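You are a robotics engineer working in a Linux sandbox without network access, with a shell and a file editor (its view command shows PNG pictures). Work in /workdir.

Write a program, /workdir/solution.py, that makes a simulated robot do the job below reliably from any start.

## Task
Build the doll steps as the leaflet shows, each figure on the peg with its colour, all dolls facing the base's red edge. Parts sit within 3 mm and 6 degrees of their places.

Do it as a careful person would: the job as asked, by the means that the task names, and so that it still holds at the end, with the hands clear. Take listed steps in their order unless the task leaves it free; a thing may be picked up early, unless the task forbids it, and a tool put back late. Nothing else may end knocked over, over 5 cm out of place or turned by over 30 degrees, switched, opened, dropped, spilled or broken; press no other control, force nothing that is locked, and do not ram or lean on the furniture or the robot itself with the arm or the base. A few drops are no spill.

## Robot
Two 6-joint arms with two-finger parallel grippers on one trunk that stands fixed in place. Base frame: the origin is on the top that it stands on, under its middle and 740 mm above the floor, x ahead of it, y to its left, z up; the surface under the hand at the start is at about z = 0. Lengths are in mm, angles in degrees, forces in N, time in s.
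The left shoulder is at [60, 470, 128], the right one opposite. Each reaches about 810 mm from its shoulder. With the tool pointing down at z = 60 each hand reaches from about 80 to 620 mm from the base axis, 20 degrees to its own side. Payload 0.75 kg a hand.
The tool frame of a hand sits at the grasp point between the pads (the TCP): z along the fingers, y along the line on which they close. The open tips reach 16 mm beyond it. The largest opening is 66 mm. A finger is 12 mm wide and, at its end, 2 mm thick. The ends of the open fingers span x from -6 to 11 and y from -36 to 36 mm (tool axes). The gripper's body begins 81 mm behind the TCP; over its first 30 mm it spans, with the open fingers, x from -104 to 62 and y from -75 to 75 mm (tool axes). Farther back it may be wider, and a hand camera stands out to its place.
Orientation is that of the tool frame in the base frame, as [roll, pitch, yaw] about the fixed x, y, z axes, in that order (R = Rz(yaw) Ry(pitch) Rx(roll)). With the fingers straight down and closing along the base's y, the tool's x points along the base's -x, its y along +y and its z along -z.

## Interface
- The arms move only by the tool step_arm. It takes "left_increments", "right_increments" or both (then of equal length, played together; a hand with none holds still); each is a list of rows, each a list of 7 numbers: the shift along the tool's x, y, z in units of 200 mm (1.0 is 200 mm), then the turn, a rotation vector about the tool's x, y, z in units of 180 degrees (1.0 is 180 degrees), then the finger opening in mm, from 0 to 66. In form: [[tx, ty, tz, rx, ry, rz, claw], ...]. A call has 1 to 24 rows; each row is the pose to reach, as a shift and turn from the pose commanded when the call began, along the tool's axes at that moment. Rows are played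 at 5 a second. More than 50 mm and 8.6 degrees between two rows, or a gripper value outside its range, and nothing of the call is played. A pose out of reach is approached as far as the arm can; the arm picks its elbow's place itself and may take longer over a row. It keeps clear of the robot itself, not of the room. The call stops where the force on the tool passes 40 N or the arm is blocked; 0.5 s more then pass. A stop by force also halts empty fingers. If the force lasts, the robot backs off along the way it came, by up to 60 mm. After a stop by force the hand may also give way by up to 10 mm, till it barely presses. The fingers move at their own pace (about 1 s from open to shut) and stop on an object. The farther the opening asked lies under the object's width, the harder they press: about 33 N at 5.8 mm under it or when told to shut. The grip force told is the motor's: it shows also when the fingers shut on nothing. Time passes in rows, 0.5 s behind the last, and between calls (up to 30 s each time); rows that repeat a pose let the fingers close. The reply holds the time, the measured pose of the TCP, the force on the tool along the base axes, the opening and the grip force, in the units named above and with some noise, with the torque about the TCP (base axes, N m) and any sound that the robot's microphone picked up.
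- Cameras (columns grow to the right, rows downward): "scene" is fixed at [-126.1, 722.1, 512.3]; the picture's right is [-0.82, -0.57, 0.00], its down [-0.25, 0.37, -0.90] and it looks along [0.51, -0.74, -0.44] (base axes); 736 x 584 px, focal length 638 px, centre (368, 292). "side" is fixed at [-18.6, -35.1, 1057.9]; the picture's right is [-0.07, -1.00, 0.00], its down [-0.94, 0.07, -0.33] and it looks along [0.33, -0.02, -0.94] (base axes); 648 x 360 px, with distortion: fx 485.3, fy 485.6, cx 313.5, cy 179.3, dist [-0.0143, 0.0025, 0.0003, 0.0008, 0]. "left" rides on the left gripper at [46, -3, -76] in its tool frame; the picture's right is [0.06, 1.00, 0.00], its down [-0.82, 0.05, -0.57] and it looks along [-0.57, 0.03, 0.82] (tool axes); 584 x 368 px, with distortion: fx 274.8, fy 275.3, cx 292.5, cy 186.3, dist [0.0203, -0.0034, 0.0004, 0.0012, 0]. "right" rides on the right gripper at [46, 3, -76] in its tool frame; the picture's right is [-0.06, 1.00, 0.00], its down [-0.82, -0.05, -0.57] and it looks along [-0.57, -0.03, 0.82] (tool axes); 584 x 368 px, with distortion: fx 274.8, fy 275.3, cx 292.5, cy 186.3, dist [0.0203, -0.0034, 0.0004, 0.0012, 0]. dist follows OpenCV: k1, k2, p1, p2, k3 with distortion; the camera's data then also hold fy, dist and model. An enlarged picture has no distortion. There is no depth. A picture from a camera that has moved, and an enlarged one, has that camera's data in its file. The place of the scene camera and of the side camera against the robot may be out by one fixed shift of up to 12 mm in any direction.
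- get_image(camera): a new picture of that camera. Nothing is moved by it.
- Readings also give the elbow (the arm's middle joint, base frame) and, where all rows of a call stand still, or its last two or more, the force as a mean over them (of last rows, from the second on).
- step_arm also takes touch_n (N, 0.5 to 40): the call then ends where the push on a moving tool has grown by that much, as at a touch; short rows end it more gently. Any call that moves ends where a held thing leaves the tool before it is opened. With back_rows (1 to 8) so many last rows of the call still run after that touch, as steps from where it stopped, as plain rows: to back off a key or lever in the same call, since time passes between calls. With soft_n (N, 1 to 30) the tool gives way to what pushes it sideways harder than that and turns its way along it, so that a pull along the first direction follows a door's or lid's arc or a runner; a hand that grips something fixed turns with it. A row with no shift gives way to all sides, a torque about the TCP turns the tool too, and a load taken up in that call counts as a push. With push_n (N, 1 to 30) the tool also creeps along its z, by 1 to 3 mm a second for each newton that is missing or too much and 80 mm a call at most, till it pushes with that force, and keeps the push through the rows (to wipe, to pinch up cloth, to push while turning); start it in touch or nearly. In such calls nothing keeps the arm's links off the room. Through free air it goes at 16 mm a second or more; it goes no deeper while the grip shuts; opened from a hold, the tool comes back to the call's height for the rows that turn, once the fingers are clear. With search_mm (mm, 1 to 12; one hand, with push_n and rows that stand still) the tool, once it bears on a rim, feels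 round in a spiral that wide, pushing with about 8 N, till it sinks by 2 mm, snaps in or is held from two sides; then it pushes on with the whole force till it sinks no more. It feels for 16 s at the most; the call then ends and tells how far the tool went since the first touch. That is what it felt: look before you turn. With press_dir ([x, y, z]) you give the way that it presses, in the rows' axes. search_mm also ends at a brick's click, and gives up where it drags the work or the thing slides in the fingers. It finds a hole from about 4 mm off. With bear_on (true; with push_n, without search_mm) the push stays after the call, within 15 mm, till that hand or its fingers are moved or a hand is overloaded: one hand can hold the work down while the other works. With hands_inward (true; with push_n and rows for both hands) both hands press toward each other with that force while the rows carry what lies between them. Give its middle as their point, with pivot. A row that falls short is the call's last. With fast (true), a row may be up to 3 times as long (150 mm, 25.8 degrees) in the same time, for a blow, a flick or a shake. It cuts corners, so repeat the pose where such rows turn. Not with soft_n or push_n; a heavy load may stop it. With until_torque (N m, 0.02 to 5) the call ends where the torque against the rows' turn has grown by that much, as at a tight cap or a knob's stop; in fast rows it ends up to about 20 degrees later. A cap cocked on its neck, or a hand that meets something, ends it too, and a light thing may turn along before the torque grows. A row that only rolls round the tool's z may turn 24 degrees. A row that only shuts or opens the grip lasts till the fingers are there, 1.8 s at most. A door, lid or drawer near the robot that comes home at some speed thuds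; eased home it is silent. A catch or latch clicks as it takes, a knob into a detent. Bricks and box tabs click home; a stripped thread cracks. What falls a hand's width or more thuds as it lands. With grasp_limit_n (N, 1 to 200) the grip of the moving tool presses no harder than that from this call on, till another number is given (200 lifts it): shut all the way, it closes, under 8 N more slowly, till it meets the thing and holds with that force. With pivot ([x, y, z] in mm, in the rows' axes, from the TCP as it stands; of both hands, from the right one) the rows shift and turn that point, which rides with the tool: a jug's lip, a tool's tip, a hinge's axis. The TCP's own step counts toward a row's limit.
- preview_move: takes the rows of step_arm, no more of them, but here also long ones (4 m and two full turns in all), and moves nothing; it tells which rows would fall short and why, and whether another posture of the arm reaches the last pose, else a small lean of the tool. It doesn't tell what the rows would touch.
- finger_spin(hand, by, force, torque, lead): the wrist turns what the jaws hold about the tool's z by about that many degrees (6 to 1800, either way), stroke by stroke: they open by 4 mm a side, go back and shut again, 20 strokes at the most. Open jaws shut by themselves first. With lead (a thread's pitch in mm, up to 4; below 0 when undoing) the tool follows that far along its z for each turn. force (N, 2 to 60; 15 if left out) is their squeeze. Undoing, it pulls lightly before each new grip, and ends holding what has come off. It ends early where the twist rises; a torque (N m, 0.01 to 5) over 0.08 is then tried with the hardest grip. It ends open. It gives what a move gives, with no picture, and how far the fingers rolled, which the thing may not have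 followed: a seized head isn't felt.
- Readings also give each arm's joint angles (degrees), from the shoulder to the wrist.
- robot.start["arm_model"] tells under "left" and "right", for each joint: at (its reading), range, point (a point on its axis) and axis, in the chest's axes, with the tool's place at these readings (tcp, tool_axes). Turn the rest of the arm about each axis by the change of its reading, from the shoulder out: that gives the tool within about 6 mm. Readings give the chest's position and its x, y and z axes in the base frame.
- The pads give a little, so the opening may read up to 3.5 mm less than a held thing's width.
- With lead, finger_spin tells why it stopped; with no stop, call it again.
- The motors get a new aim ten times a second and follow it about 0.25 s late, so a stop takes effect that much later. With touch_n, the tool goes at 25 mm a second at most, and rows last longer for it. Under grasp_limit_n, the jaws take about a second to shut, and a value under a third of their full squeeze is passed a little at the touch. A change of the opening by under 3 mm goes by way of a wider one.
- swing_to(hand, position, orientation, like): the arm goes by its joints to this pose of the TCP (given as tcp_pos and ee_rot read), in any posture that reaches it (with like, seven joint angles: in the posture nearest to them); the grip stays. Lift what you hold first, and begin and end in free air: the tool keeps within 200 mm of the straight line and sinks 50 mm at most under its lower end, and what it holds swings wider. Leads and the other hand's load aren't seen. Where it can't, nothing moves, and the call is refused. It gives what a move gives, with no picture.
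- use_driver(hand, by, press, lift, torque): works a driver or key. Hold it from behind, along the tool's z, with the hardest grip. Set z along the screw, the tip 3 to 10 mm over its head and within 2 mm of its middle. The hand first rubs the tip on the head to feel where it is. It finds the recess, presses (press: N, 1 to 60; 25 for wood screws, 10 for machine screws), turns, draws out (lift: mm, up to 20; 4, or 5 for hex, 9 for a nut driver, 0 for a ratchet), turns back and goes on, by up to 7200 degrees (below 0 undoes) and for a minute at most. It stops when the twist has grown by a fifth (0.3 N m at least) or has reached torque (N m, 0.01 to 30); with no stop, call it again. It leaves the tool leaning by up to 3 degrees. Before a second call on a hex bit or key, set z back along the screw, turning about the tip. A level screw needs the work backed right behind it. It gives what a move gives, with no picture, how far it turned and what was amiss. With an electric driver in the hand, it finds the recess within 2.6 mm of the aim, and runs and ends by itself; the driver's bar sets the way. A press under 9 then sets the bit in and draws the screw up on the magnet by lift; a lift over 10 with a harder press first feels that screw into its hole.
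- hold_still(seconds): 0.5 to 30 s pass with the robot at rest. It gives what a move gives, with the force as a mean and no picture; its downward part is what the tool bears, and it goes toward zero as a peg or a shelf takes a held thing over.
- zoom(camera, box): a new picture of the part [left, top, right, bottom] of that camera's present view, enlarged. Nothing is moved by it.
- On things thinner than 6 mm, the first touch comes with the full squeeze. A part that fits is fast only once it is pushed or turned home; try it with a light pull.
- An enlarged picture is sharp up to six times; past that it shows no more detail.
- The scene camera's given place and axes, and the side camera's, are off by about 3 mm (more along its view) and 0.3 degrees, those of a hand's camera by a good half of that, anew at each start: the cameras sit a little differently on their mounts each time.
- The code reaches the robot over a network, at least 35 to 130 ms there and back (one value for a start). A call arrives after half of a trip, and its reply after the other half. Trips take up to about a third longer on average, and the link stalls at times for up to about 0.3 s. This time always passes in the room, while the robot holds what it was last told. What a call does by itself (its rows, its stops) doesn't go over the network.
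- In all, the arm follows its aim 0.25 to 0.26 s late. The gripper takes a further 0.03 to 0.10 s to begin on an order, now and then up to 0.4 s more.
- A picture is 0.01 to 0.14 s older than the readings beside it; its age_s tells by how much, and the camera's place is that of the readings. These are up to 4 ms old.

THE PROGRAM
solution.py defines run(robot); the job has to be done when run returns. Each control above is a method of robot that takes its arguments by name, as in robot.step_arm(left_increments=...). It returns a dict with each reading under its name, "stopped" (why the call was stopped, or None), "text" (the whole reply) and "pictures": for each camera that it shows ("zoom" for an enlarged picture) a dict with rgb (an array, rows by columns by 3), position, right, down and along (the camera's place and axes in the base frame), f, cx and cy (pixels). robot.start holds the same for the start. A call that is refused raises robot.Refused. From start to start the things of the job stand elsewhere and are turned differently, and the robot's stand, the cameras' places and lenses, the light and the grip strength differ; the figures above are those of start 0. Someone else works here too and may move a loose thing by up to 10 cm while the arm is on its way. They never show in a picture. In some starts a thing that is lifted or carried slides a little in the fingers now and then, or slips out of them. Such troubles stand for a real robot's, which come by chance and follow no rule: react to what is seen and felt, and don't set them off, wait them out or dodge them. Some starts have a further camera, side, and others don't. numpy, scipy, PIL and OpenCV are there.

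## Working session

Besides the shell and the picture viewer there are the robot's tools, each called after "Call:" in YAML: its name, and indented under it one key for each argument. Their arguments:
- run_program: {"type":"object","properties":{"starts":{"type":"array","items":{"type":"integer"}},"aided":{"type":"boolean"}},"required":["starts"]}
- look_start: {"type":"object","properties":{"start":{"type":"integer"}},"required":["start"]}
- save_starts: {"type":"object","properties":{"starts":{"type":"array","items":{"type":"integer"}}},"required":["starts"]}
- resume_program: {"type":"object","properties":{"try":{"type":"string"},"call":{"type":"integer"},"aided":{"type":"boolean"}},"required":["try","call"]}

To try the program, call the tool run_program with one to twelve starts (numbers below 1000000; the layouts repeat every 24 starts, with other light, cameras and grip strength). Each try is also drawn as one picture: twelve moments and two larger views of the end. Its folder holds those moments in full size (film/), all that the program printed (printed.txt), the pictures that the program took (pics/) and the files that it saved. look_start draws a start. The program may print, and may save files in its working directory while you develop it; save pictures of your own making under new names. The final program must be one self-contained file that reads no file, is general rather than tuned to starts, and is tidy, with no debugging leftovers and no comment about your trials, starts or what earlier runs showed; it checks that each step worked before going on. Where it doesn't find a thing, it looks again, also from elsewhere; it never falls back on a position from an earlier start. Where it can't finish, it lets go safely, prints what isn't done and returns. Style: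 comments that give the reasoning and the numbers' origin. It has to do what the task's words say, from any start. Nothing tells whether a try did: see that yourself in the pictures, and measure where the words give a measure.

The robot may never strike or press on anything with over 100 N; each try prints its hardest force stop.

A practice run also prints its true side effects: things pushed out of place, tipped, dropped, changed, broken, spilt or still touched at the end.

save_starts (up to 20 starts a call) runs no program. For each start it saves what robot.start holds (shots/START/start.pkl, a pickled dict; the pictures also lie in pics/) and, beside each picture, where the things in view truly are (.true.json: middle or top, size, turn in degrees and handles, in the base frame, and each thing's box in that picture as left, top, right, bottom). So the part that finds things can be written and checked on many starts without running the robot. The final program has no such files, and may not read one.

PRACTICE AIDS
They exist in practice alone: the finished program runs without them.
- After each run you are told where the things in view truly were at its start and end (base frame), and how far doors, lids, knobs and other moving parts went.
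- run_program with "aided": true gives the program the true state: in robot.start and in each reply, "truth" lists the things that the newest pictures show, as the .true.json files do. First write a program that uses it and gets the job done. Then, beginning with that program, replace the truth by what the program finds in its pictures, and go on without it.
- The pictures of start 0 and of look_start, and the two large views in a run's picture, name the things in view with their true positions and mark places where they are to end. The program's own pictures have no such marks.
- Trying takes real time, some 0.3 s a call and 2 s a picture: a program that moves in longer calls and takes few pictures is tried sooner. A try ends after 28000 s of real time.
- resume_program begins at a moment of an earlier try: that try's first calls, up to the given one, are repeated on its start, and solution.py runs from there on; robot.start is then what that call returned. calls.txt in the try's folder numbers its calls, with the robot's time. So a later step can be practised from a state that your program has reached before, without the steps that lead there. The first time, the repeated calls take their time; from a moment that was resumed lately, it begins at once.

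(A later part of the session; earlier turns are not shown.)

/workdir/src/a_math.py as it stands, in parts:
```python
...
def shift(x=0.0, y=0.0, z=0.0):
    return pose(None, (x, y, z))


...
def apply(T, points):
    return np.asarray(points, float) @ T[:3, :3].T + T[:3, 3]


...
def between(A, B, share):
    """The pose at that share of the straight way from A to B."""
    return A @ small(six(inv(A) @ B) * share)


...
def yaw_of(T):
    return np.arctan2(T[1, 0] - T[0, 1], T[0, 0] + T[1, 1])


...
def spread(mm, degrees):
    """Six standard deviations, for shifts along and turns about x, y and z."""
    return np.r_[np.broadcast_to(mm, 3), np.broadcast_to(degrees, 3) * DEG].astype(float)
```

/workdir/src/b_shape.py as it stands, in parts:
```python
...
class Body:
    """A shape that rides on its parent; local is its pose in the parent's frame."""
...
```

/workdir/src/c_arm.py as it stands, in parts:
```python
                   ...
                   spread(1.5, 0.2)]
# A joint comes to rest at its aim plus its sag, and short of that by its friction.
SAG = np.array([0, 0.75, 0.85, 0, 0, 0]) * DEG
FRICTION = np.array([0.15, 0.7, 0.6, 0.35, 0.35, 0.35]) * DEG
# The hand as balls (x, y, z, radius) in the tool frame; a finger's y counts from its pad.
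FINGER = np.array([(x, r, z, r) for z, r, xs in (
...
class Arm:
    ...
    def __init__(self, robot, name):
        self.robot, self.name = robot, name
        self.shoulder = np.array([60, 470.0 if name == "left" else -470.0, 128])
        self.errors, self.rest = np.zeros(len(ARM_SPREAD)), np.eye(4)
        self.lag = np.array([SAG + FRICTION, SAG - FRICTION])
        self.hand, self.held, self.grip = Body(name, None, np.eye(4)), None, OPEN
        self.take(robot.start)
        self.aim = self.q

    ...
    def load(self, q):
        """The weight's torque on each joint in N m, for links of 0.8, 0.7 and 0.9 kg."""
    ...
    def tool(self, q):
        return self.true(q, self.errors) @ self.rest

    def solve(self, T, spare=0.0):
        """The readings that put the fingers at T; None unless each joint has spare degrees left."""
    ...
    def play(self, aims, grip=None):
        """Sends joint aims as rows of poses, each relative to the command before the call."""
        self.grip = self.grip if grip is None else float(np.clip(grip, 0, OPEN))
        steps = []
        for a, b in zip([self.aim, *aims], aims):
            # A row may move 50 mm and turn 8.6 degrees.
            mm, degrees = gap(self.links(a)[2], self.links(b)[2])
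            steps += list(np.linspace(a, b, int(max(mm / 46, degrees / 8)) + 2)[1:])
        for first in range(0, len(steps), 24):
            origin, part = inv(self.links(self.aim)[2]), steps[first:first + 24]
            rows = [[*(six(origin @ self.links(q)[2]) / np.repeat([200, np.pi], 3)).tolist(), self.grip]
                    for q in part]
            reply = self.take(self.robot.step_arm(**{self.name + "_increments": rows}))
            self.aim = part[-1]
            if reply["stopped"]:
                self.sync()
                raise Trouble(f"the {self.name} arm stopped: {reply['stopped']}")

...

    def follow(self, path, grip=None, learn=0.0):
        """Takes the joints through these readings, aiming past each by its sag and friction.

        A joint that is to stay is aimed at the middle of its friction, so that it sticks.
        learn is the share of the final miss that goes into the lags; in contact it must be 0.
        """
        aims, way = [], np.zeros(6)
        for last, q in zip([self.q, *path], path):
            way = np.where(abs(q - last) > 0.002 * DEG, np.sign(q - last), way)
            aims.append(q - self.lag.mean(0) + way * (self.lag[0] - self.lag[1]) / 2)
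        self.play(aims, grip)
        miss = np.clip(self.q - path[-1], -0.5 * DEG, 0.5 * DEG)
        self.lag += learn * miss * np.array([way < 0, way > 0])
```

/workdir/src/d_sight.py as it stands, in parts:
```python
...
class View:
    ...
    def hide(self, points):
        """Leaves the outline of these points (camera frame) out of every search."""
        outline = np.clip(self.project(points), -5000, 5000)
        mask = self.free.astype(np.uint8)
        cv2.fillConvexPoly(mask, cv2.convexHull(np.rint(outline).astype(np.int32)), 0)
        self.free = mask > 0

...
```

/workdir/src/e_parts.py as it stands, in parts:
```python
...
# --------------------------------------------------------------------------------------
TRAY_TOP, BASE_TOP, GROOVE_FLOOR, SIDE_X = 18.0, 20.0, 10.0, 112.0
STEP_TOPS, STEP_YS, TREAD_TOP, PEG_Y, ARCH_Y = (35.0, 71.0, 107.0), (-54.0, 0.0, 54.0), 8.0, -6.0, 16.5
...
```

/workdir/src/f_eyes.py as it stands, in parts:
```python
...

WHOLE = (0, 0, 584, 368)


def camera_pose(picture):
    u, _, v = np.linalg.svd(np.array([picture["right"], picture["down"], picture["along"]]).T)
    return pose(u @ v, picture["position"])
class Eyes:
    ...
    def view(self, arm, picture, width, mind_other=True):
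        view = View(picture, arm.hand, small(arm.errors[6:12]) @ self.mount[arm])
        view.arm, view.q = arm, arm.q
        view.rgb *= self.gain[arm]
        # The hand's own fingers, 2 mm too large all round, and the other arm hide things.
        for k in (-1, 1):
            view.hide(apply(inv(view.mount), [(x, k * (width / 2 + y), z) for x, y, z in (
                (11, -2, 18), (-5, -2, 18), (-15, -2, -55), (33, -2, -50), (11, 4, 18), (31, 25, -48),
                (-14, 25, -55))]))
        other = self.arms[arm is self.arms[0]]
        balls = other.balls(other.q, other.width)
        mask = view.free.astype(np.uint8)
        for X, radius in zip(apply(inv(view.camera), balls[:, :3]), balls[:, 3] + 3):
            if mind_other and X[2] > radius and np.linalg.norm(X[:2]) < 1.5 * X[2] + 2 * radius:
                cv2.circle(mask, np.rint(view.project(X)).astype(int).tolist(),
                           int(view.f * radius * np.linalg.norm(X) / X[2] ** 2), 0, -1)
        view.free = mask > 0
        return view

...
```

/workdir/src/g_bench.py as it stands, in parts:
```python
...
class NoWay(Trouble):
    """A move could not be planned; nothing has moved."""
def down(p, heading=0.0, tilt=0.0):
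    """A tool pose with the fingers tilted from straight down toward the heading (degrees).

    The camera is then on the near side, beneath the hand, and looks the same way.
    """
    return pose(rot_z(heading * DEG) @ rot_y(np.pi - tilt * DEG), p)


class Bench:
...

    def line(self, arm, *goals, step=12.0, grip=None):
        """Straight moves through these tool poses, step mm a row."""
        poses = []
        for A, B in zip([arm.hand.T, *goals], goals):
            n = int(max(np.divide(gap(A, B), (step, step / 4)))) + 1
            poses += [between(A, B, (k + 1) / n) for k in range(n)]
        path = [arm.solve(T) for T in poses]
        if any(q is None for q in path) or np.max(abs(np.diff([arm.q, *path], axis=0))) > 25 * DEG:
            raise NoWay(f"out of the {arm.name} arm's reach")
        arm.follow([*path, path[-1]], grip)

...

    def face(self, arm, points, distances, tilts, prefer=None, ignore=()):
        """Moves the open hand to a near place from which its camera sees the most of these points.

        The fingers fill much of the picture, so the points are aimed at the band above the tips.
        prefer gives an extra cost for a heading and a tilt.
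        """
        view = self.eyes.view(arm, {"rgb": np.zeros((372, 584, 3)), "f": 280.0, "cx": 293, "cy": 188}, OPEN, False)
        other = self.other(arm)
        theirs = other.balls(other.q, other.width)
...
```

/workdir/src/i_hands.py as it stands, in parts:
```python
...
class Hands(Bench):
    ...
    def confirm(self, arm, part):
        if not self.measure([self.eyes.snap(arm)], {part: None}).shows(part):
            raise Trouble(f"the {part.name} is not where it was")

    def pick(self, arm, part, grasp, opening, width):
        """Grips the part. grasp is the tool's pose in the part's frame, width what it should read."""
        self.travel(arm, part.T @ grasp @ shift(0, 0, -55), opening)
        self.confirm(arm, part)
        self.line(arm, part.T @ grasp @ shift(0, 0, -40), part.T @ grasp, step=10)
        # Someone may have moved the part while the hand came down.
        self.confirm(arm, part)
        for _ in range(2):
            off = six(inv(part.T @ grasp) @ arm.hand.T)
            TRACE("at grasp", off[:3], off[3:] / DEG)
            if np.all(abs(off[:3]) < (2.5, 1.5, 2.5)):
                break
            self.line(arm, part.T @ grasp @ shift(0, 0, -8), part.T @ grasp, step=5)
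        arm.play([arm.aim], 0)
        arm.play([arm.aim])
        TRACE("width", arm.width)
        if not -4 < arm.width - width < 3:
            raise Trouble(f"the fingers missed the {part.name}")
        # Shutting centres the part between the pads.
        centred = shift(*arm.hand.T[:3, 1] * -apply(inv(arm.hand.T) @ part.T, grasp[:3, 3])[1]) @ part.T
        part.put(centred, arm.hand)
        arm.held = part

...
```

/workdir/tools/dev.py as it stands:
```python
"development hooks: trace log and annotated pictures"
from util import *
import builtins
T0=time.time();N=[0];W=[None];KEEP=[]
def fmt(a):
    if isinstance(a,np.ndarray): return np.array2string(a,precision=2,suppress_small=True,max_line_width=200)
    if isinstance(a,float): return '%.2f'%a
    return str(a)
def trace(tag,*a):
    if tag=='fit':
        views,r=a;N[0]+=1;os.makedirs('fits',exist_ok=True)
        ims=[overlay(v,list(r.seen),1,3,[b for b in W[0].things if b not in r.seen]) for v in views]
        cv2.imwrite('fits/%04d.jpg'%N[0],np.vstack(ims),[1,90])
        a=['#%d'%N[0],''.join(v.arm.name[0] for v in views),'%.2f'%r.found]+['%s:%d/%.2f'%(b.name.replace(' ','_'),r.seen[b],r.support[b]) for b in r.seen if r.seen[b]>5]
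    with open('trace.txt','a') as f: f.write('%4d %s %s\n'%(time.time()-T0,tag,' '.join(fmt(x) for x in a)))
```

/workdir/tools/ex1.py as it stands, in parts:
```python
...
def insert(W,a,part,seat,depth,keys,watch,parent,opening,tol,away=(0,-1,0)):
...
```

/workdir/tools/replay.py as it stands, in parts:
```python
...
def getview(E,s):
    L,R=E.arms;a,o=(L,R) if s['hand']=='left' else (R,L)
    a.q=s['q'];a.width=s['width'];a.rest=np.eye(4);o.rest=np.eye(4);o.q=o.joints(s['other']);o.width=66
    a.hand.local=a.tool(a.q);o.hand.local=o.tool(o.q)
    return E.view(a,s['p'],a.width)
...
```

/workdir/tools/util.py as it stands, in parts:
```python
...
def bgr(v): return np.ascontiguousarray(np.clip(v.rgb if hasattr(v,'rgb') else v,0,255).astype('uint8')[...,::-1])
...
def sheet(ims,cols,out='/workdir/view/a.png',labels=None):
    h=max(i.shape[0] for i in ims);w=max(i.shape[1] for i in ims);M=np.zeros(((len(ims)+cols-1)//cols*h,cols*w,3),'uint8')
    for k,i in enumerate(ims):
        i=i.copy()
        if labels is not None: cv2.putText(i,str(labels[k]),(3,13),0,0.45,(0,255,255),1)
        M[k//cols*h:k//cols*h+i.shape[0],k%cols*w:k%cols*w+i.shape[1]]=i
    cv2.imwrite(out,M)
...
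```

```bash
cd /workdir; export OMP_NUM_THREADS=1; cat > /tmp/an.py <<'E'
import pickle,numpy as np
np.set_printoptions(precision=2,suppress=True,linewidth=250);D=180/np.pi
L=pickle.load(open('runs/013_start0/log.pkl','rb'))
for nm in dict.fromkeys(l[0] for l in L):
    E=np.array([l[2]-l[1][-1] for l in L if l[0]==nm])*D;T=np.array([l[3] for l in L if l[0]==nm])
    print('%6s'%nm,'mean',E.mean(0),'sd',E.std(0),'tip',T.mean(0)-[330,-40,130],T.std(0))
L=pickle.load(open('runs/013_start4/log.pkl','rb'))
for nm in('A.5','A.9','C','D'):
    E=np.array([l[3]-l[0][2] for l in L if l[0][0]==nm]).reshape(-1,9,3)
    print(nm,'lat rms',np.sqrt((E[...,:2]**2).sum(2).mean(0)),'z',np.sqrt((E[...,2]**2).mean(0)))
    print(np.linalg.norm(E[...,:2],axis=2)[:5])
L=pickle.load(open('runs/013_start2/log.pkl','rb'))
for l in L[:58]: print('%5s'%l[0],(l[2]-l[1][-1])*D,l[3]-[330,-40,130],l[4],l[5] if len(l)>5 else '')
E
python3 /tmp/an.py
```

```text
 plain mean [ 0.2   1.04  0.49 -0.29  0.1   0.15] sd [0.26 0.77 0.5  0.31 0.27 0.32] tip [-1.16 -0.23 -4.71] [1.19 2.26 7.82]
  side mean [0.24 1.64 0.81 0.06 0.38 0.23] sd [0.19 0.2  0.38 0.24 0.21 0.31] tip [ -3.97  -1.7  -12.68] [0.92 1.34 1.57]
  slow mean [0.17 1.7  0.83 0.08 0.19 0.19] sd [0.08 0.14 0.12 0.13 0.06 0.24] tip [ -3.16  -1.47 -13.01] [0.5  0.52 0.81]
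  alt1 mean [-0.02  0.92  0.59 -0.09  0.13  0.05] sd [0.1  0.19 0.26 0.18 0.13 0.23] tip [-0.36 -1.38 -4.38] [1.06 0.72 1.83]
  alt2 mean [-0.04  1.01  0.57 -0.07  0.05  0.03] sd [0.07 0.2  0.26 0.16 0.19 0.17] tip [-0.04 -1.1  -4.93] [0.73 1.1  1.49]
  alt3 mean [ 0.05  1.02  0.47 -0.02  0.21 -0.11] sd [0.12 0.17 0.27 0.11 0.15 0.19] tip [-0.82 -0.74 -4.61] [0.53 1.12 1.08]
  alt4 mean [-0.14  0.72  0.85 -0.19  0.    0.08] sd [0.16 0.22 0.39 0.24 0.22 0.33] tip [ 0.44 -2.8  -4.22] [0.68 1.64 1.05]
  alt5 mean [-0.06  0.76  0.62 -0.19  0.09  0.17] sd [0.11 0.25 0.23 0.18 0.17 0.29] tip [ 0.2  -1.74 -3.17] [0.64 0.98 2.56]
A.5 lat rms [1.33 0.96 0.78 0.6  0.67 0.88 0.87 1.02 1.  ] z [3.22 2.49 2.12 2.17 2.14 2.03 1.48 1.54 1.4 ]
[[0.68 0.84 1.14 0.9  0.96 1.03 1.11 1.22 1.85]
 [0.79 0.35 0.45 0.17 0.79 1.01 0.73 0.81 0.6 ]
 [1.78 0.99 0.24 0.84 0.48 0.54 0.94 1.03 0.96]
 [1.13 1.02 1.42 0.65 0.68 0.91 1.27 1.19 1.02]
 [0.92 0.45 0.28 0.44 0.51 0.96 0.78 1.63 1.12]]
A.9 lat rms [0.97 0.74 0.74 0.78 1.24 0.91 0.94 1.02 0.83] z [2.76 2.   1.19 1.5  1.55 1.2  1.24 1.4  0.87]
[[0.99 0.79 1.01 1.47 1.46 0.29 0.19 0.22 0.3 ]
 [1.22 0.88 0.97 0.26 1.14 1.3  1.62 2.03 0.36]
 [0.98 0.3  0.27 0.41 1.19 1.18 1.19 1.13 0.46]
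 [1.22 0.98 0.18 0.51 0.79 0.79 0.79 0.74 0.82]
 [1.22 0.99 0.84 0.61 0.71 0.71 0.64 0.95 0.8 ]]
C lat rms [1.57 0.97 1.11 0.92 0.94 0.74 0.67 0.58 0.5 ] z [2.1  1.84 2.14 2.08 1.95 1.92 1.84 1.77 1.69]
[[1.08 0.34 1.07 0.15 0.3  0.28 0.2  0.2  0.26]
 [0.64 0.15 1.16 1.24 0.78 0.6  0.81 0.66 0.56]
 [1.65 1.48 1.12 0.77 0.45 0.52 0.46 0.46 0.35]
 [1.64 0.36 1.03 0.83 1.08 0.63 0.24 0.35 0.35]
 [0.67 0.7  0.38 0.61 0.51 0.57 0.57 0.35 0.35]]
D lat rms [1.44 1.01 1.14 1.58 1.74 1.46 1.37 0.84 0.69] z [3.65 2.67 2.83 2.13 2.05 1.71 1.46 0.55 0.66]
[[2.15 1.18 1.43 1.67 1.98 2.66 2.45 1.8  1.07]
 [0.79 1.3  1.63 2.08 2.45 1.03 0.95 0.81 0.74]
 [0.96 0.72 0.35 0.97 0.87 0.67 1.35 1.24 1.11]
 [1.14 0.71 1.81 2.68 2.22 0.49 0.38 0.38 0.38]
 [1.48 1.47 1.54 1.98 2.08 1.74 1.29 0.42 0.3 ]]
 come [ 0.05  0.32 -0.01 -0.46 -0.03  0.1 ] [2.13 1.24 5.31] [-0.3 -0.4  1. ] 
 hold [ 0.05  0.3   0.2  -0.4  -0.12  0.15] [1.52 0.8  4.2 ] [ 0.  -0.2  1.4] [57.4, 10.4, 0.0, 90.4, 1.3, 48.7, -3.3]
 hold [ 0.06  0.34  0.19 -0.41 -0.04  0.16] [1.38 0.63 3.8 ] [ 0.  -0.7  0.6] [57.4, 10.4, 0.0, 90.5, 1.3, 48.7, -3.3]
 hold [ 0.06  0.35  0.23 -0.41 -0.1   0.16] [1.38 0.63 3.5 ] [-0.4  0.1  1.1] [57.4, 10.4, 0.0, 90.5, 1.3, 48.7, -3.3]
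 hold [ 0.07  0.38  0.21 -0.42 -0.01  0.17] [1.24 0.45 3.2 ] [ 0.1 -0.4  1.2] [57.4, 10.4, 0.0, 90.5, 1.3, 48.7, -3.3]
 hold [ 0.06  0.37  0.26 -0.41 -0.05  0.16] [1.24 0.35 3.  ] [-0.7 -0.2  0.7] [57.4, 10.4, 0.0, 90.5, 1.3, 48.7, -3.3]
 hold [ 0.09  0.42  0.25 -0.44 -0.09  0.2 ] [1.14 0.65 2.7 ] [-0.6  0.2  0.1] [57.4, 10.4, 0.0, 90.5, 1.3, 48.7, -3.3]
   q1 [ 0.06  0.26  0.27 -0.23  0.01  0.13] [0.52 0.48 1.6 ] [-1.5 -0.1  1.1] 
   q1 [ 0.04  0.16  0.48 -0.16 -0.15  0.14] [ 0.27  0.16 -0.9 ] [-0.3 -0.3  2.2] 
   q1 [ 0.08  0.01  0.55 -0.11 -0.32  0.22] [ 0.   0.7 -2. ] [-0.6 -0.3  3.1] 
   q1 [0.02 0.25 0.53 0.   0.12 0.08] [-0.76 -0.74 -6.89] [-1.1 -2.9  0. ] 
   q1 [ 0.02  0.08  0.54  0.01 -0.06  0.08] [-0.42 -0.17 -7.3 ] [-0.8 -0.3  1.6] 
   q1 [ 0.04  0.24  0.55  0.06 -0.19  0.14] [ -0.51   0.35 -10.89] [-0.5 -0.4  0.9] 
   q1 [ 0.03  0.14  0.58 -0.   -0.37  0.08] [  0.05   0.61 -12.09] [ 0.5 -0.8  1.8] 
   q1 [ 0.09  0.31  0.68 -0.03  0.11  0.24] [ -1.75  -1.21 -17.27] [-2.2 -3.6 -0.5] 
 come [-0.03  0.43 -0.4  -0.41  0.25  0.01] [3.03 1.64 6.51] [0.7 0.5 0.8] 
  mid [-0.02  0.6   0.53  0.06  0.18  0.03] [2.34 0.65 5.3 ] [-1.1 -1.7  0.3] 
 hold [-0.01  0.61  0.49  0.05  0.2   0.04] [2.34 0.75 5.4 ] [-1.9 -1.6 -0.2] [57.3, 10.5, 0.0, 89.9, 1.5, 49.2, -3.5]
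 hold [-0.02  0.62  0.46  0.06  0.23  0.02] [2.44 0.75 5.5 ] [-0.3 -1.   0.3] [57.3, 10.5, 0.0, 89.9, 1.5, 49.2, -3.5]
 hold [-0.02  0.63  0.44  0.05  0.23  0.03] [2.44 0.85 5.5 ] [ 0.3 -0.5  0.5] [57.3, 10.5, 0.0, 89.9, 1.5, 49.2, -3.5]
 hold [-0.02  0.66  0.4   0.06  0.24  0.03] [2.54 0.95 5.5 ] [-0.9 -0.8  0.6] [57.3, 10.5, 0.0, 89.9, 1.5, 49.2, -3.5]
 hold [-0.02  0.65  0.39  0.06  0.26  0.03] [2.54 0.95 5.6 ] [-1.3 -1.3  0. ] [57.3, 10.5, 0.0, 89.9, 1.5, 49.2, -3.5]
 hold [-0.01  0.62  0.47  0.06  0.11  0.03] [2.58 1.13 5.6 ] [-0.8 -0.6  0.1] [57.3, 10.5, 0.0, 89.9, 1.5, 49.2, -3.5]
   q1 [-0.03  0.38  0.46  0.07  0.12  0.02] [2.68 1.13 5.6 ] [-0.1 -0.6 -0.2] 
   q1 [-0.05  0.31  0.39  0.    0.3  -0.05] [2.91 0.56 4.1 ] [-1.2 -3.1 -1.9] 
   q1 [-0.06  0.28  0.36 -0.01  0.32 -0.06] [3.03 0.61 2.4 ] [-0.9 -1.7  0.8] 
   q1 [-0.01  0.28  0.42 -0.25  0.19  0.04] [ 3.47  0.59 -0.1 ] [-2.7 -3.7 -1. ] 
   q1 [ 0.01  0.14  0.37 -0.27  0.23  0.07] [ 3.43  0.71 -0.8 ] [-1.2 -1.4  1. ] 
   q1 [ 0.02  0.38  0.37 -0.13  0.54  0.06] [ 2.25 -0.02 -5.69] [-2.3 -3.2 -0.5] 
   q1 [ 0.02  0.2   0.35 -0.12  0.4   0.06] [ 2.6   0.55 -5.89] [-1.1 -0.9  1.2] 
   q1 [ 0.    0.25  0.46 -0.03 -0.02  0.07] [ 3.03  1.49 -8.69] [-1.4 -2.3  0. ] 
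 come [-0.2   0.32 -0.37 -0.08  0.14 -0.27] [3.59 1.57 7.51] [0.6 0.9 1.7] 
 hold [-0.17  0.38 -0.37 -0.05  0.28 -0.35] [3.   1.32 6.7 ] [-0.1 -0.3  0.8] [57.2, 10.4, 0.0, 90.0, 1.6, 48.9, -3.8]
 hold [-0.16  0.38 -0.31 -0.06  0.22 -0.33] [2.9  1.32 6.4 ] [ 0.7 -0.8  1.1] [57.2, 10.4, 0.0, 90.0, 1.6, 49.0, -3.7]
 hold [-0.14  0.36 -0.17 -0.06  0.1  -0.32] [2.7  1.22 5.8 ] [-0.1 -0.4  1.1] [57.2, 10.4, 0.0, 90.0, 1.7, 49.0, -3.7]
 hold [-0.15  0.41 -0.21 -0.07  0.19 -0.32] [2.66 1.04 5.5 ] [-0.1 -0.5  1.4] [57.2, 10.5, 0.0, 90.0, 1.7, 49.0, -3.7]
 hold [-0.14  0.48 -0.26  0.03  0.48 -0.21] [1.8  0.59 4.7 ] [-0.4 -1.1  0. ] [57.2, 10.5, 0.0, 90.0, 1.8, 49.2, -3.7]
 hold [-0.14  0.49 -0.23  0.03  0.44 -0.21] [1.8  0.59 4.5 ] [-0.8 -1.5  0.1] [57.2, 10.5, 0.0, 90.0, 1.8, 49.2, -3.7]
  q1b [-0.14  0.37 -0.26  0.1   0.59 -0.28] [ 1.4   0.37 -3.4 ] [-1.  -0.6  0.3] 
  q1b [-0.11  0.29 -0.04  0.04  0.35 -0.24] [  1.2    0.19 -12.68] [ 0.4 -0.1  1.3] 
 come [ 0.03  0.3   0.14 -0.24 -0.15 -0.14] [1.56 1.28 4.7 ] [-0.9  0.7  1.9] 
  mid [ 0.03  0.72  0.44 -0.11  0.14  0.18] [1.24 0.75 3.1 ] [-0.9 -0.9  0.2] 
 hold [ 0.04  0.73  0.4  -0.12  0.17  0.19] [1.24 0.85 3.2 ] [-0.1 -0.5 -0.9] [57.4, 10.5, 0.0, 90.4, 1.5, 48.8, -3.6]
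 hold [ 0.04  0.73  0.4  -0.12  0.17  0.19] [1.24 0.85 3.2 ] [-0.4 -1.1 -0.3] [57.4, 10.5, 0.0, 90.4, 1.5, 48.8, -3.6]
 hold [ 0.04  0.75  0.35 -0.11  0.19  0.19] [1.34 0.95 3.3 ] [-1.5 -1.9 -0.1] [57.4, 10.5, 0.0, 90.4, 1.5, 48.8, -3.6]
 hold [ 0.04  0.75  0.35 -0.11  0.19  0.19] [1.34 0.95 3.3 ] [-0.1 -1.5  0.7] [57.4, 10.5, 0.0, 90.4, 1.5, 48.8, -3.6]
 hold [ 0.04  0.77  0.33 -0.12  0.2   0.2 ] [1.34 1.05 3.3 ] [-0.5 -1.   0.2] [57.4, 10.5, 0.0, 90.4, 1.5, 48.8, -3.6]
 hold [ 0.04  0.76  0.31 -0.12  0.22  0.2 ] [1.34 1.05 3.4 ] [-0.8 -0.6 -0.2] [57.4, 10.5, 0.0, 90.4, 1.5, 48.8, -3.6]
  q1b [ 0.    0.49  0.28 -0.08  0.42  0.03] [ 1.25  0.37 -3.2 ] [-0.6 -2.  -0.2] 
  q1b [ 0.05  0.38  0.39 -0.15  0.13  0.1 ] [  1.35   0.94 -11.29] [-2.  -2.4  0.1] 
 come [ 0.03  0.21 -0.12 -0.24  0.09 -0.13] [1.71 1.56 6.81] [-0.7  0.   1.6] 
 hold [ 0.06  0.26 -0.08 -0.28  0.2  -0.09] [1.22 1.11 5.9 ] [-0.8  0.1  2.2] [57.4, 10.3, 0.0, 90.2, 1.5, 48.9, -3.7]
 hold [ 0.07  0.26 -0.02 -0.28  0.15 -0.08] [1.12 1.11 5.6 ] [-0.9 -0.4  1.2] [57.4, 10.3, 0.0, 90.3, 1.6, 48.9, -3.7]
 hold [ 0.08  0.23  0.14 -0.29  0.02 -0.07] [0.92 0.91 5.  ] [ 0.1 -0.3  1.5] [57.4, 10.3, 0.0, 90.3, 1.6, 48.9, -3.7]
 hold [ 0.03  0.28  0.1  -0.12  0.12 -0.22] [0.81 0.77 4.7 ] [0.3 0.1 1. ] [57.4, 10.3, 0.0, 90.3, 1.6, 48.9, -3.7]
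 hold [ 0.02  0.29  0.11 -0.12  0.09 -0.24] [0.91 0.77 4.5 ] [-0.2 -0.3  2. ] [57.4, 10.4, 0.0, 90.4, 1.6, 48.9, -3.7]
 hold [ 0.02  0.3   0.14 -0.11  0.05 -0.24] [0.91 0.77 4.3 ] [-0.1  0.3  1.7] [57.4, 10.4, 0.0, 90.4, 1.6, 48.9, -3.7]
   q1 [ 0.05  0.33  0.12 -0.09  0.1  -0.15] [0.52 0.98 1.9 ] [-1.  -1.5  0.3] 
```

```bash
cd /workdir; export OMP_NUM_THREADS=1; grep -E "fit|at grasp|width" runs/012_start22/trace.txt | cut -c1-150 | sed -n '9,60p' | awk 'NR%3==1' ; ls runs/012_start22/fits | tail -2; ls runs/011_start26/ runs/011_start31; python3 - <<'E'
import sys;sys.path.insert(0,'tools')
from replay import *
ims=[];lab=[]
for n in (26,31,29):
    log,L,R,E=load(n,Body('t',None,np.eye(4)))
    print([(s['tag'],round(s['width'])) for s in log[12:]])
E
```

```text
  56 fit #9 r 0.77 tray:77/0.56 base:94/0.91 side1:54/0.81 side2:75/0.89
  65 width 10.90
  85 fit #13 r 0.42 tray:56/0.77 base:94/0.84 green_tread:106/0.00 red_tread:27/0.00
 102 fit #16 r 0.76 tray:178/0.79 base:22/1.00 side1:131/0.75 side2:79/0.72
 109 width 8.40
 136 fit #20 rl 0.81 tray:170/0.75 base:392/0.86 side1:194/0.84 side2:40/0.72
 185 fit #23 rl 0.77 tray:183/0.68 base:372/0.83 side1:181/0.78 side2:42/0.74
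 206 fit #26 rl 0.80 tray:179/0.64 base:370/0.88 side1:201/0.82 side2:43/0.81
 252 fit #29 rl 0.77 tray:195/0.65 base:399/0.82 side1:198/0.82 side2:39/0.79
 277 fit #32 rl 0.81 tray:188/0.67 base:379/0.87 side1:209/0.86 side2:42/0.79
 315 fit #35 rl 0.71 tray:191/0.66 base:377/0.71 side1:142/0.83 side2:44/0.73
 342 fit #38 r 0.81 tray:242/0.84 side2:113/0.81
 348 at grasp [-2.35  1.11 -4.57] [-0.16 -0.44  0.21]
 377 fit #41 rl 0.84 tray:327/0.84 base:347/0.94 side2:186/0.82 red_tread:27/0.00
 417 fit #44 rl 0.76 tray:171/0.87 base:178/0.92 side2:234/0.83 red_tread:79/0.09
 450 fit #47 rl 0.80 tray:163/0.89 base:165/0.98 side2:228/0.87 red_tread:67/0.04
 497 fit #50 rl 0.78 tray:164/0.90 base:159/0.98 side2:231/0.84 red_tread:72/0.01
 518 fit #53 rl 0.79 tray:172/0.91 base:169/0.98 side2:231/0.82 red_tread:65/0.00
0060.jpg
0061.jpg
runs/011_start26/:
calls.txt
film
film.png
log.pkl
pics
printed.txt
solution.py
start.pkl

runs/011_start31:
calls.txt
film
film.png
log.pkl
pics
printed.txt
solution.py
start.pkl
[('pre', 55), ('at', 55), ('grip', 32), ('heldz', 32), ('bottom', 66), ('side', 66), ('side', 66), ('side', 66)]
[('pre', 30), ('at', 30), ('grip', 7), ('held', 7), ('arch', 66), ('arch', 66), ('foot', 66), ('foot', 66), ('arch', 66), ('arch', 66), ('foot', 66), ('foot', 66), ('foot', 66), ('held', 7), ('sockets', 7)]
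[]
```

```bash
cd /workdir; export OMP_NUM_THREADS=1; python3 - <<'E'
import sys;sys.path.insert(0,'tools')
from replay import *
ims=[]
for n,ks in ((26,(12,13,14,16)),(31,(12,13,14,25))):
    log,L,R,E=load(n,Body('t',None,np.eye(4)))
    for k in ks:
        v=getview(E,log[k]);I=bgr(np.clip(v.rgb/255,0,1)**.6*255)
        c,_=cv2.findContours((~v.free).astype('uint8'),cv2.RETR_LIST,cv2.CHAIN_APPROX_NONE);cv2.drawContours(I,c,-1,(255,0,255),1);ims.append(I)
ims.append(cv2.imread('runs/012_start22/fits/0016.jpg')[:372])
sheet(ims,3)
E
```

```text
(no output)
```

View /workdir/view/a.png

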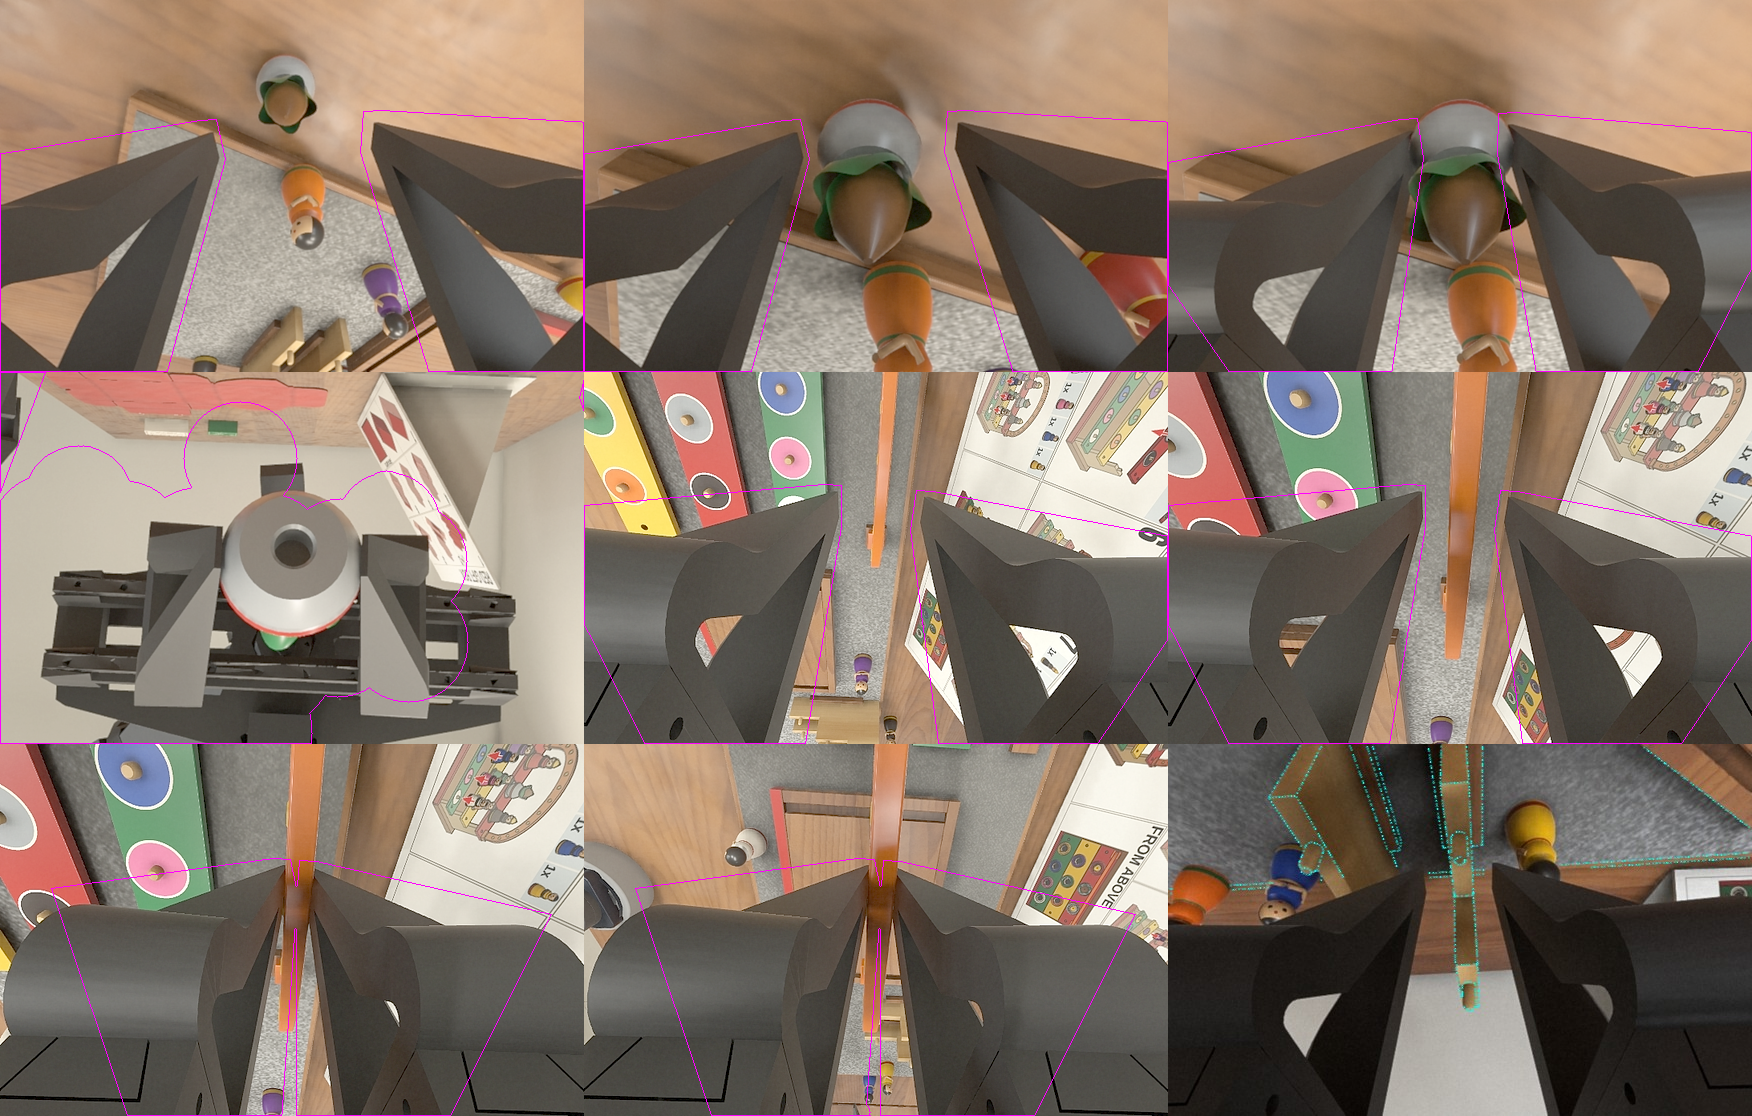

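```bash
cd /workdir; export OMP_NUM_THREADS=1; python3 - <<'E'
import re
p='src/f_eyes.py';s=open(p).read()
a=s.index("        # The hand's own fingers");b=s.index("        other = self.arms[arm is")
s=s[:a]+'''        # The hand's own fingers and their carriages, and the other arm, hide things.
        for k, corners in product((-1, 1), FINGER_HULLS):
            view.hide(apply(inv(view.mount), [(x, k * (width / 2 + y), z) for x, y, z in corners]))
'''+s[b:]
s=s.replace('WHOLE = (0, 0, 584, 368)\n','''WHOLE = (0, 0, 584, 368)
# Corners of a finger and of its carriage, 1 mm too large; y counts from the pad.
FINGER_HULLS = ([(11, -0.8, 17), (-5, -0.8, 17), (-15, -0.8, -55), (22, -0.8, -66), (11, 3.5, 17), (31, 22, -48)],
                [(31.5, 6, -47.5), (31.5, 36, -47.5), (22, 6, -66), (22, 36, -66)])
''')
open(p,'w').write(s)
p='src/e_parts.py';s=open(p).read();s=s.replace("18.0, 20.0, 10.0, 112.0","18.0, 20.0, 11.0, 112.0");open(p,'w').write(s)
p='src/c_arm.py';s=open(p).read()
a=s.index("# A joint comes to rest");b=s.index("# The hand as balls")
s=s[:a]+'''# How far a joint comes to rest from its aim, by sag and friction: after it has turned
# toward lower angles, when it is left alone, and after it has turned toward higher ones.
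LAG = np.array([[0.13, 1.15, 0.8, 0.22, 0.28, 0.22], [0, 0.75, 0.42, 0, 0.12, 0],
                [-0.12, 0.25, 0.05, -0.2, -0.1, -0.22]]) * DEG
SAG = LAG[1]
'''+s[b:]
s=s.replace("        self.lag = np.array([SAG + FRICTION, SAG - FRICTION])\n","        self.way, self.urge = np.zeros(6, int), np.zeros(6)\n")
a=s.index("    def follow(")
s=s[:a]+'''    def follow(self, path, grip=None):
        """Takes the joints through these readings, aiming past each by its lag."""
        aims, self.way, self.urge = [], np.zeros(6, int), np.zeros(6)
        for last, q in zip([self.q, *path], path):
            self.way = np.where(abs(q - last) > 0.01 * DEG, np.sign(q - last), self.way).astype(int)
            aims.append(q - LAG[self.way + 1, range(6)])
        self.play(aims, grip)

    def nudge(self, goal, slack):
        """One small correction toward these readings.

        A joint within its slack is aimed at the middle of its friction, so that it sticks.
        One that has not followed the last aim is urged harder.
        """
        off = goal - self.q
        way = (np.sign(off) * (abs(off) > slack)).astype(int)
        self.urge = np.clip(self.urge + 0.6 * off, -DEG, DEG) * (way == self.way) * abs(way)
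        self.way = way
        self.play([np.where(way, goal, self.q) - LAG[way + 1, range(6)] + self.urge])
'''
s=s.replace("            self.aim = part[-1]\n","            self.aim = part[-1]\n            TRACE(\"play\", self, part)\n")
open(p,'w').write(s)

p='src/g_bench.py';s=open(p).read()
a=s.index("    def line(");b=s.index("    def face(")
s=s[:a]+'''    def line(self, arm, *goals, step=12.0, grip=None, within=None):
        """Straight moves through these tool poses, step mm a row; in free air, to within so many mm."""
        poses = []
        for A, B in zip([arm.hand.T, *goals], goals):
            n = int(max(np.divide(gap(A, B), (step, step / 4)))) + 1
            poses += [between(A, B, (k + 1) / n) for k in range(n)]
        path = [arm.solve(T) for T in poses]
        if any(q is None for q in path) or np.max(abs(np.diff([arm.q, *path], axis=0))) > 25 * DEG:
            raise NoWay(f"out of the {arm.name} arm's reach")
        arm.follow([*path, path[-1]], grip)
        TRACE("line", arm.name, (arm.hand.T - goals[-1])[:3, 3], (arm.q - path[-1]) / DEG, arm.force)
        if within:
            self.settle(arm, goals[-1], np.zeros((1, 3)), within, within)

    def stiff(self, arm, goal, marks):
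        """Readings that put the marks (tool frame) where the goal has them, with the wrist left still.

        The wrist sticks and slips by half a degree, 2 mm at the fingers, so fine moves are left to
        the three large joints. With two marks, the last joint sets the heading.
        """
        q = arm.solve(goal)
        if q is None:
            raise NoWay(f"out of the {arm.name} arm's reach")
        joints, middle = [0, 1, 2, 5][:2 + len(marks)], marks.mean(0)
        q = np.where(abs(q - arm.q) < 0.6 * DEG, arm.q, q)

        def miss(q):
            T = arm.tool(q)
            return np.r_[apply(T, middle) - apply(goal, middle), yaw_of(T @ inv(goal))][:len(joints)]

        for _ in range(2):
            now = miss(q)
            J = np.array([miss(q + 1e-5 * np.eye(6)[j]) - now for j in joints]).T / 1e-5
            q[joints] -= np.linalg.solve(J, now)
        return q

    def settle(self, arm, goal, marks, across, up, hover=0.0):
        """Brings the marks to within across mm sideways and up mm in height of their places.

        With hover, the shoulder stays so many mm short, and turning it alone ends the way.
        """
        for attempt in range(10):
            q = self.stiff(arm, goal, marks)
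            lever = np.linalg.norm((goal[:3, 3] - arm.shoulder)[:2])
            off = apply(arm.tool(np.r_[arm.q[0], q[1], arm.q[2:]]), marks) - apply(goal, marks)
            q[1] -= hover / lever
            high = (apply(arm.hand.T, marks) - apply(goal, marks))[:, 2].mean() - hover
            TRACE("settle", attempt, off[:, :2].ravel(), round(high, 1))
            # A stubborn joint is not worth more than a few tries, so the demand eases.
            ease = max(1, attempt / 4)
            if np.linalg.norm(off[:, :2], axis=1).max() < across * ease and abs(high) < up * ease:
                break
            arm.nudge(q, np.r_[0.5 * across / lever, 0.6 * up / lever, min(across, up) / 500, 0.01, 0.01, across / 200])

'''+s[b:]
open(p,'w').write(s)

p='src/i_hands.py';s=open(p).read()
a=s.index("        self.line(arm, part.T @ grasp @ shift(0, 0, -40)");b=s.index("        arm.play([arm.aim], 0)")
s=s[:a]+'''        self.line(arm, part.T @ grasp @ shift(0, 0, -22), step=10, within=2.0)
        self.line(arm, part.T @ grasp, step=8)
        # Someone may have moved the part while the hand came down.
        self.confirm(arm, part)
        self.settle(arm, part.T @ grasp, np.zeros((1, 3)), 1.2, 1.5)
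        TRACE("at grasp", six(inv(part.T @ grasp) @ arm.hand.T) / spread(1, 1))
'''+s[b:]
open(p,'w').write(s)

p='tools/dev.py';s=open(p).read()
s=s.replace("    if tag=='fit':","""    if tag=='play':
        with open('plays.pkl','ab') as f: pickle.dump((a[0].name,np.array(a[1]),a[0].q,a[0].force,a[0].way,a[0].held is not None),f)
        return
    if tag=='fit':""")
open(p,'w').write(s)
E
grep -n "FRICTION\|SAG" -r src tools/*.py | grep -v xp.py
```

```text
src/c_arm.py:19:SAG = LAG[1]
src/c_arm.py:147:        self.aim = self.q - SAG
tools/dry.py:5:import c_arm;c_arm.FRICTION*=0
tools/fakerobot.py:8:        s.cmd=getattr(s,'cmd',{});s.cmd[h]=T;a=s.A[h];T=a.links(a.joints(T)+SAG)[2]grep: src/__pycache__/c_arm.cpython-313.pyc: binary file matches
```

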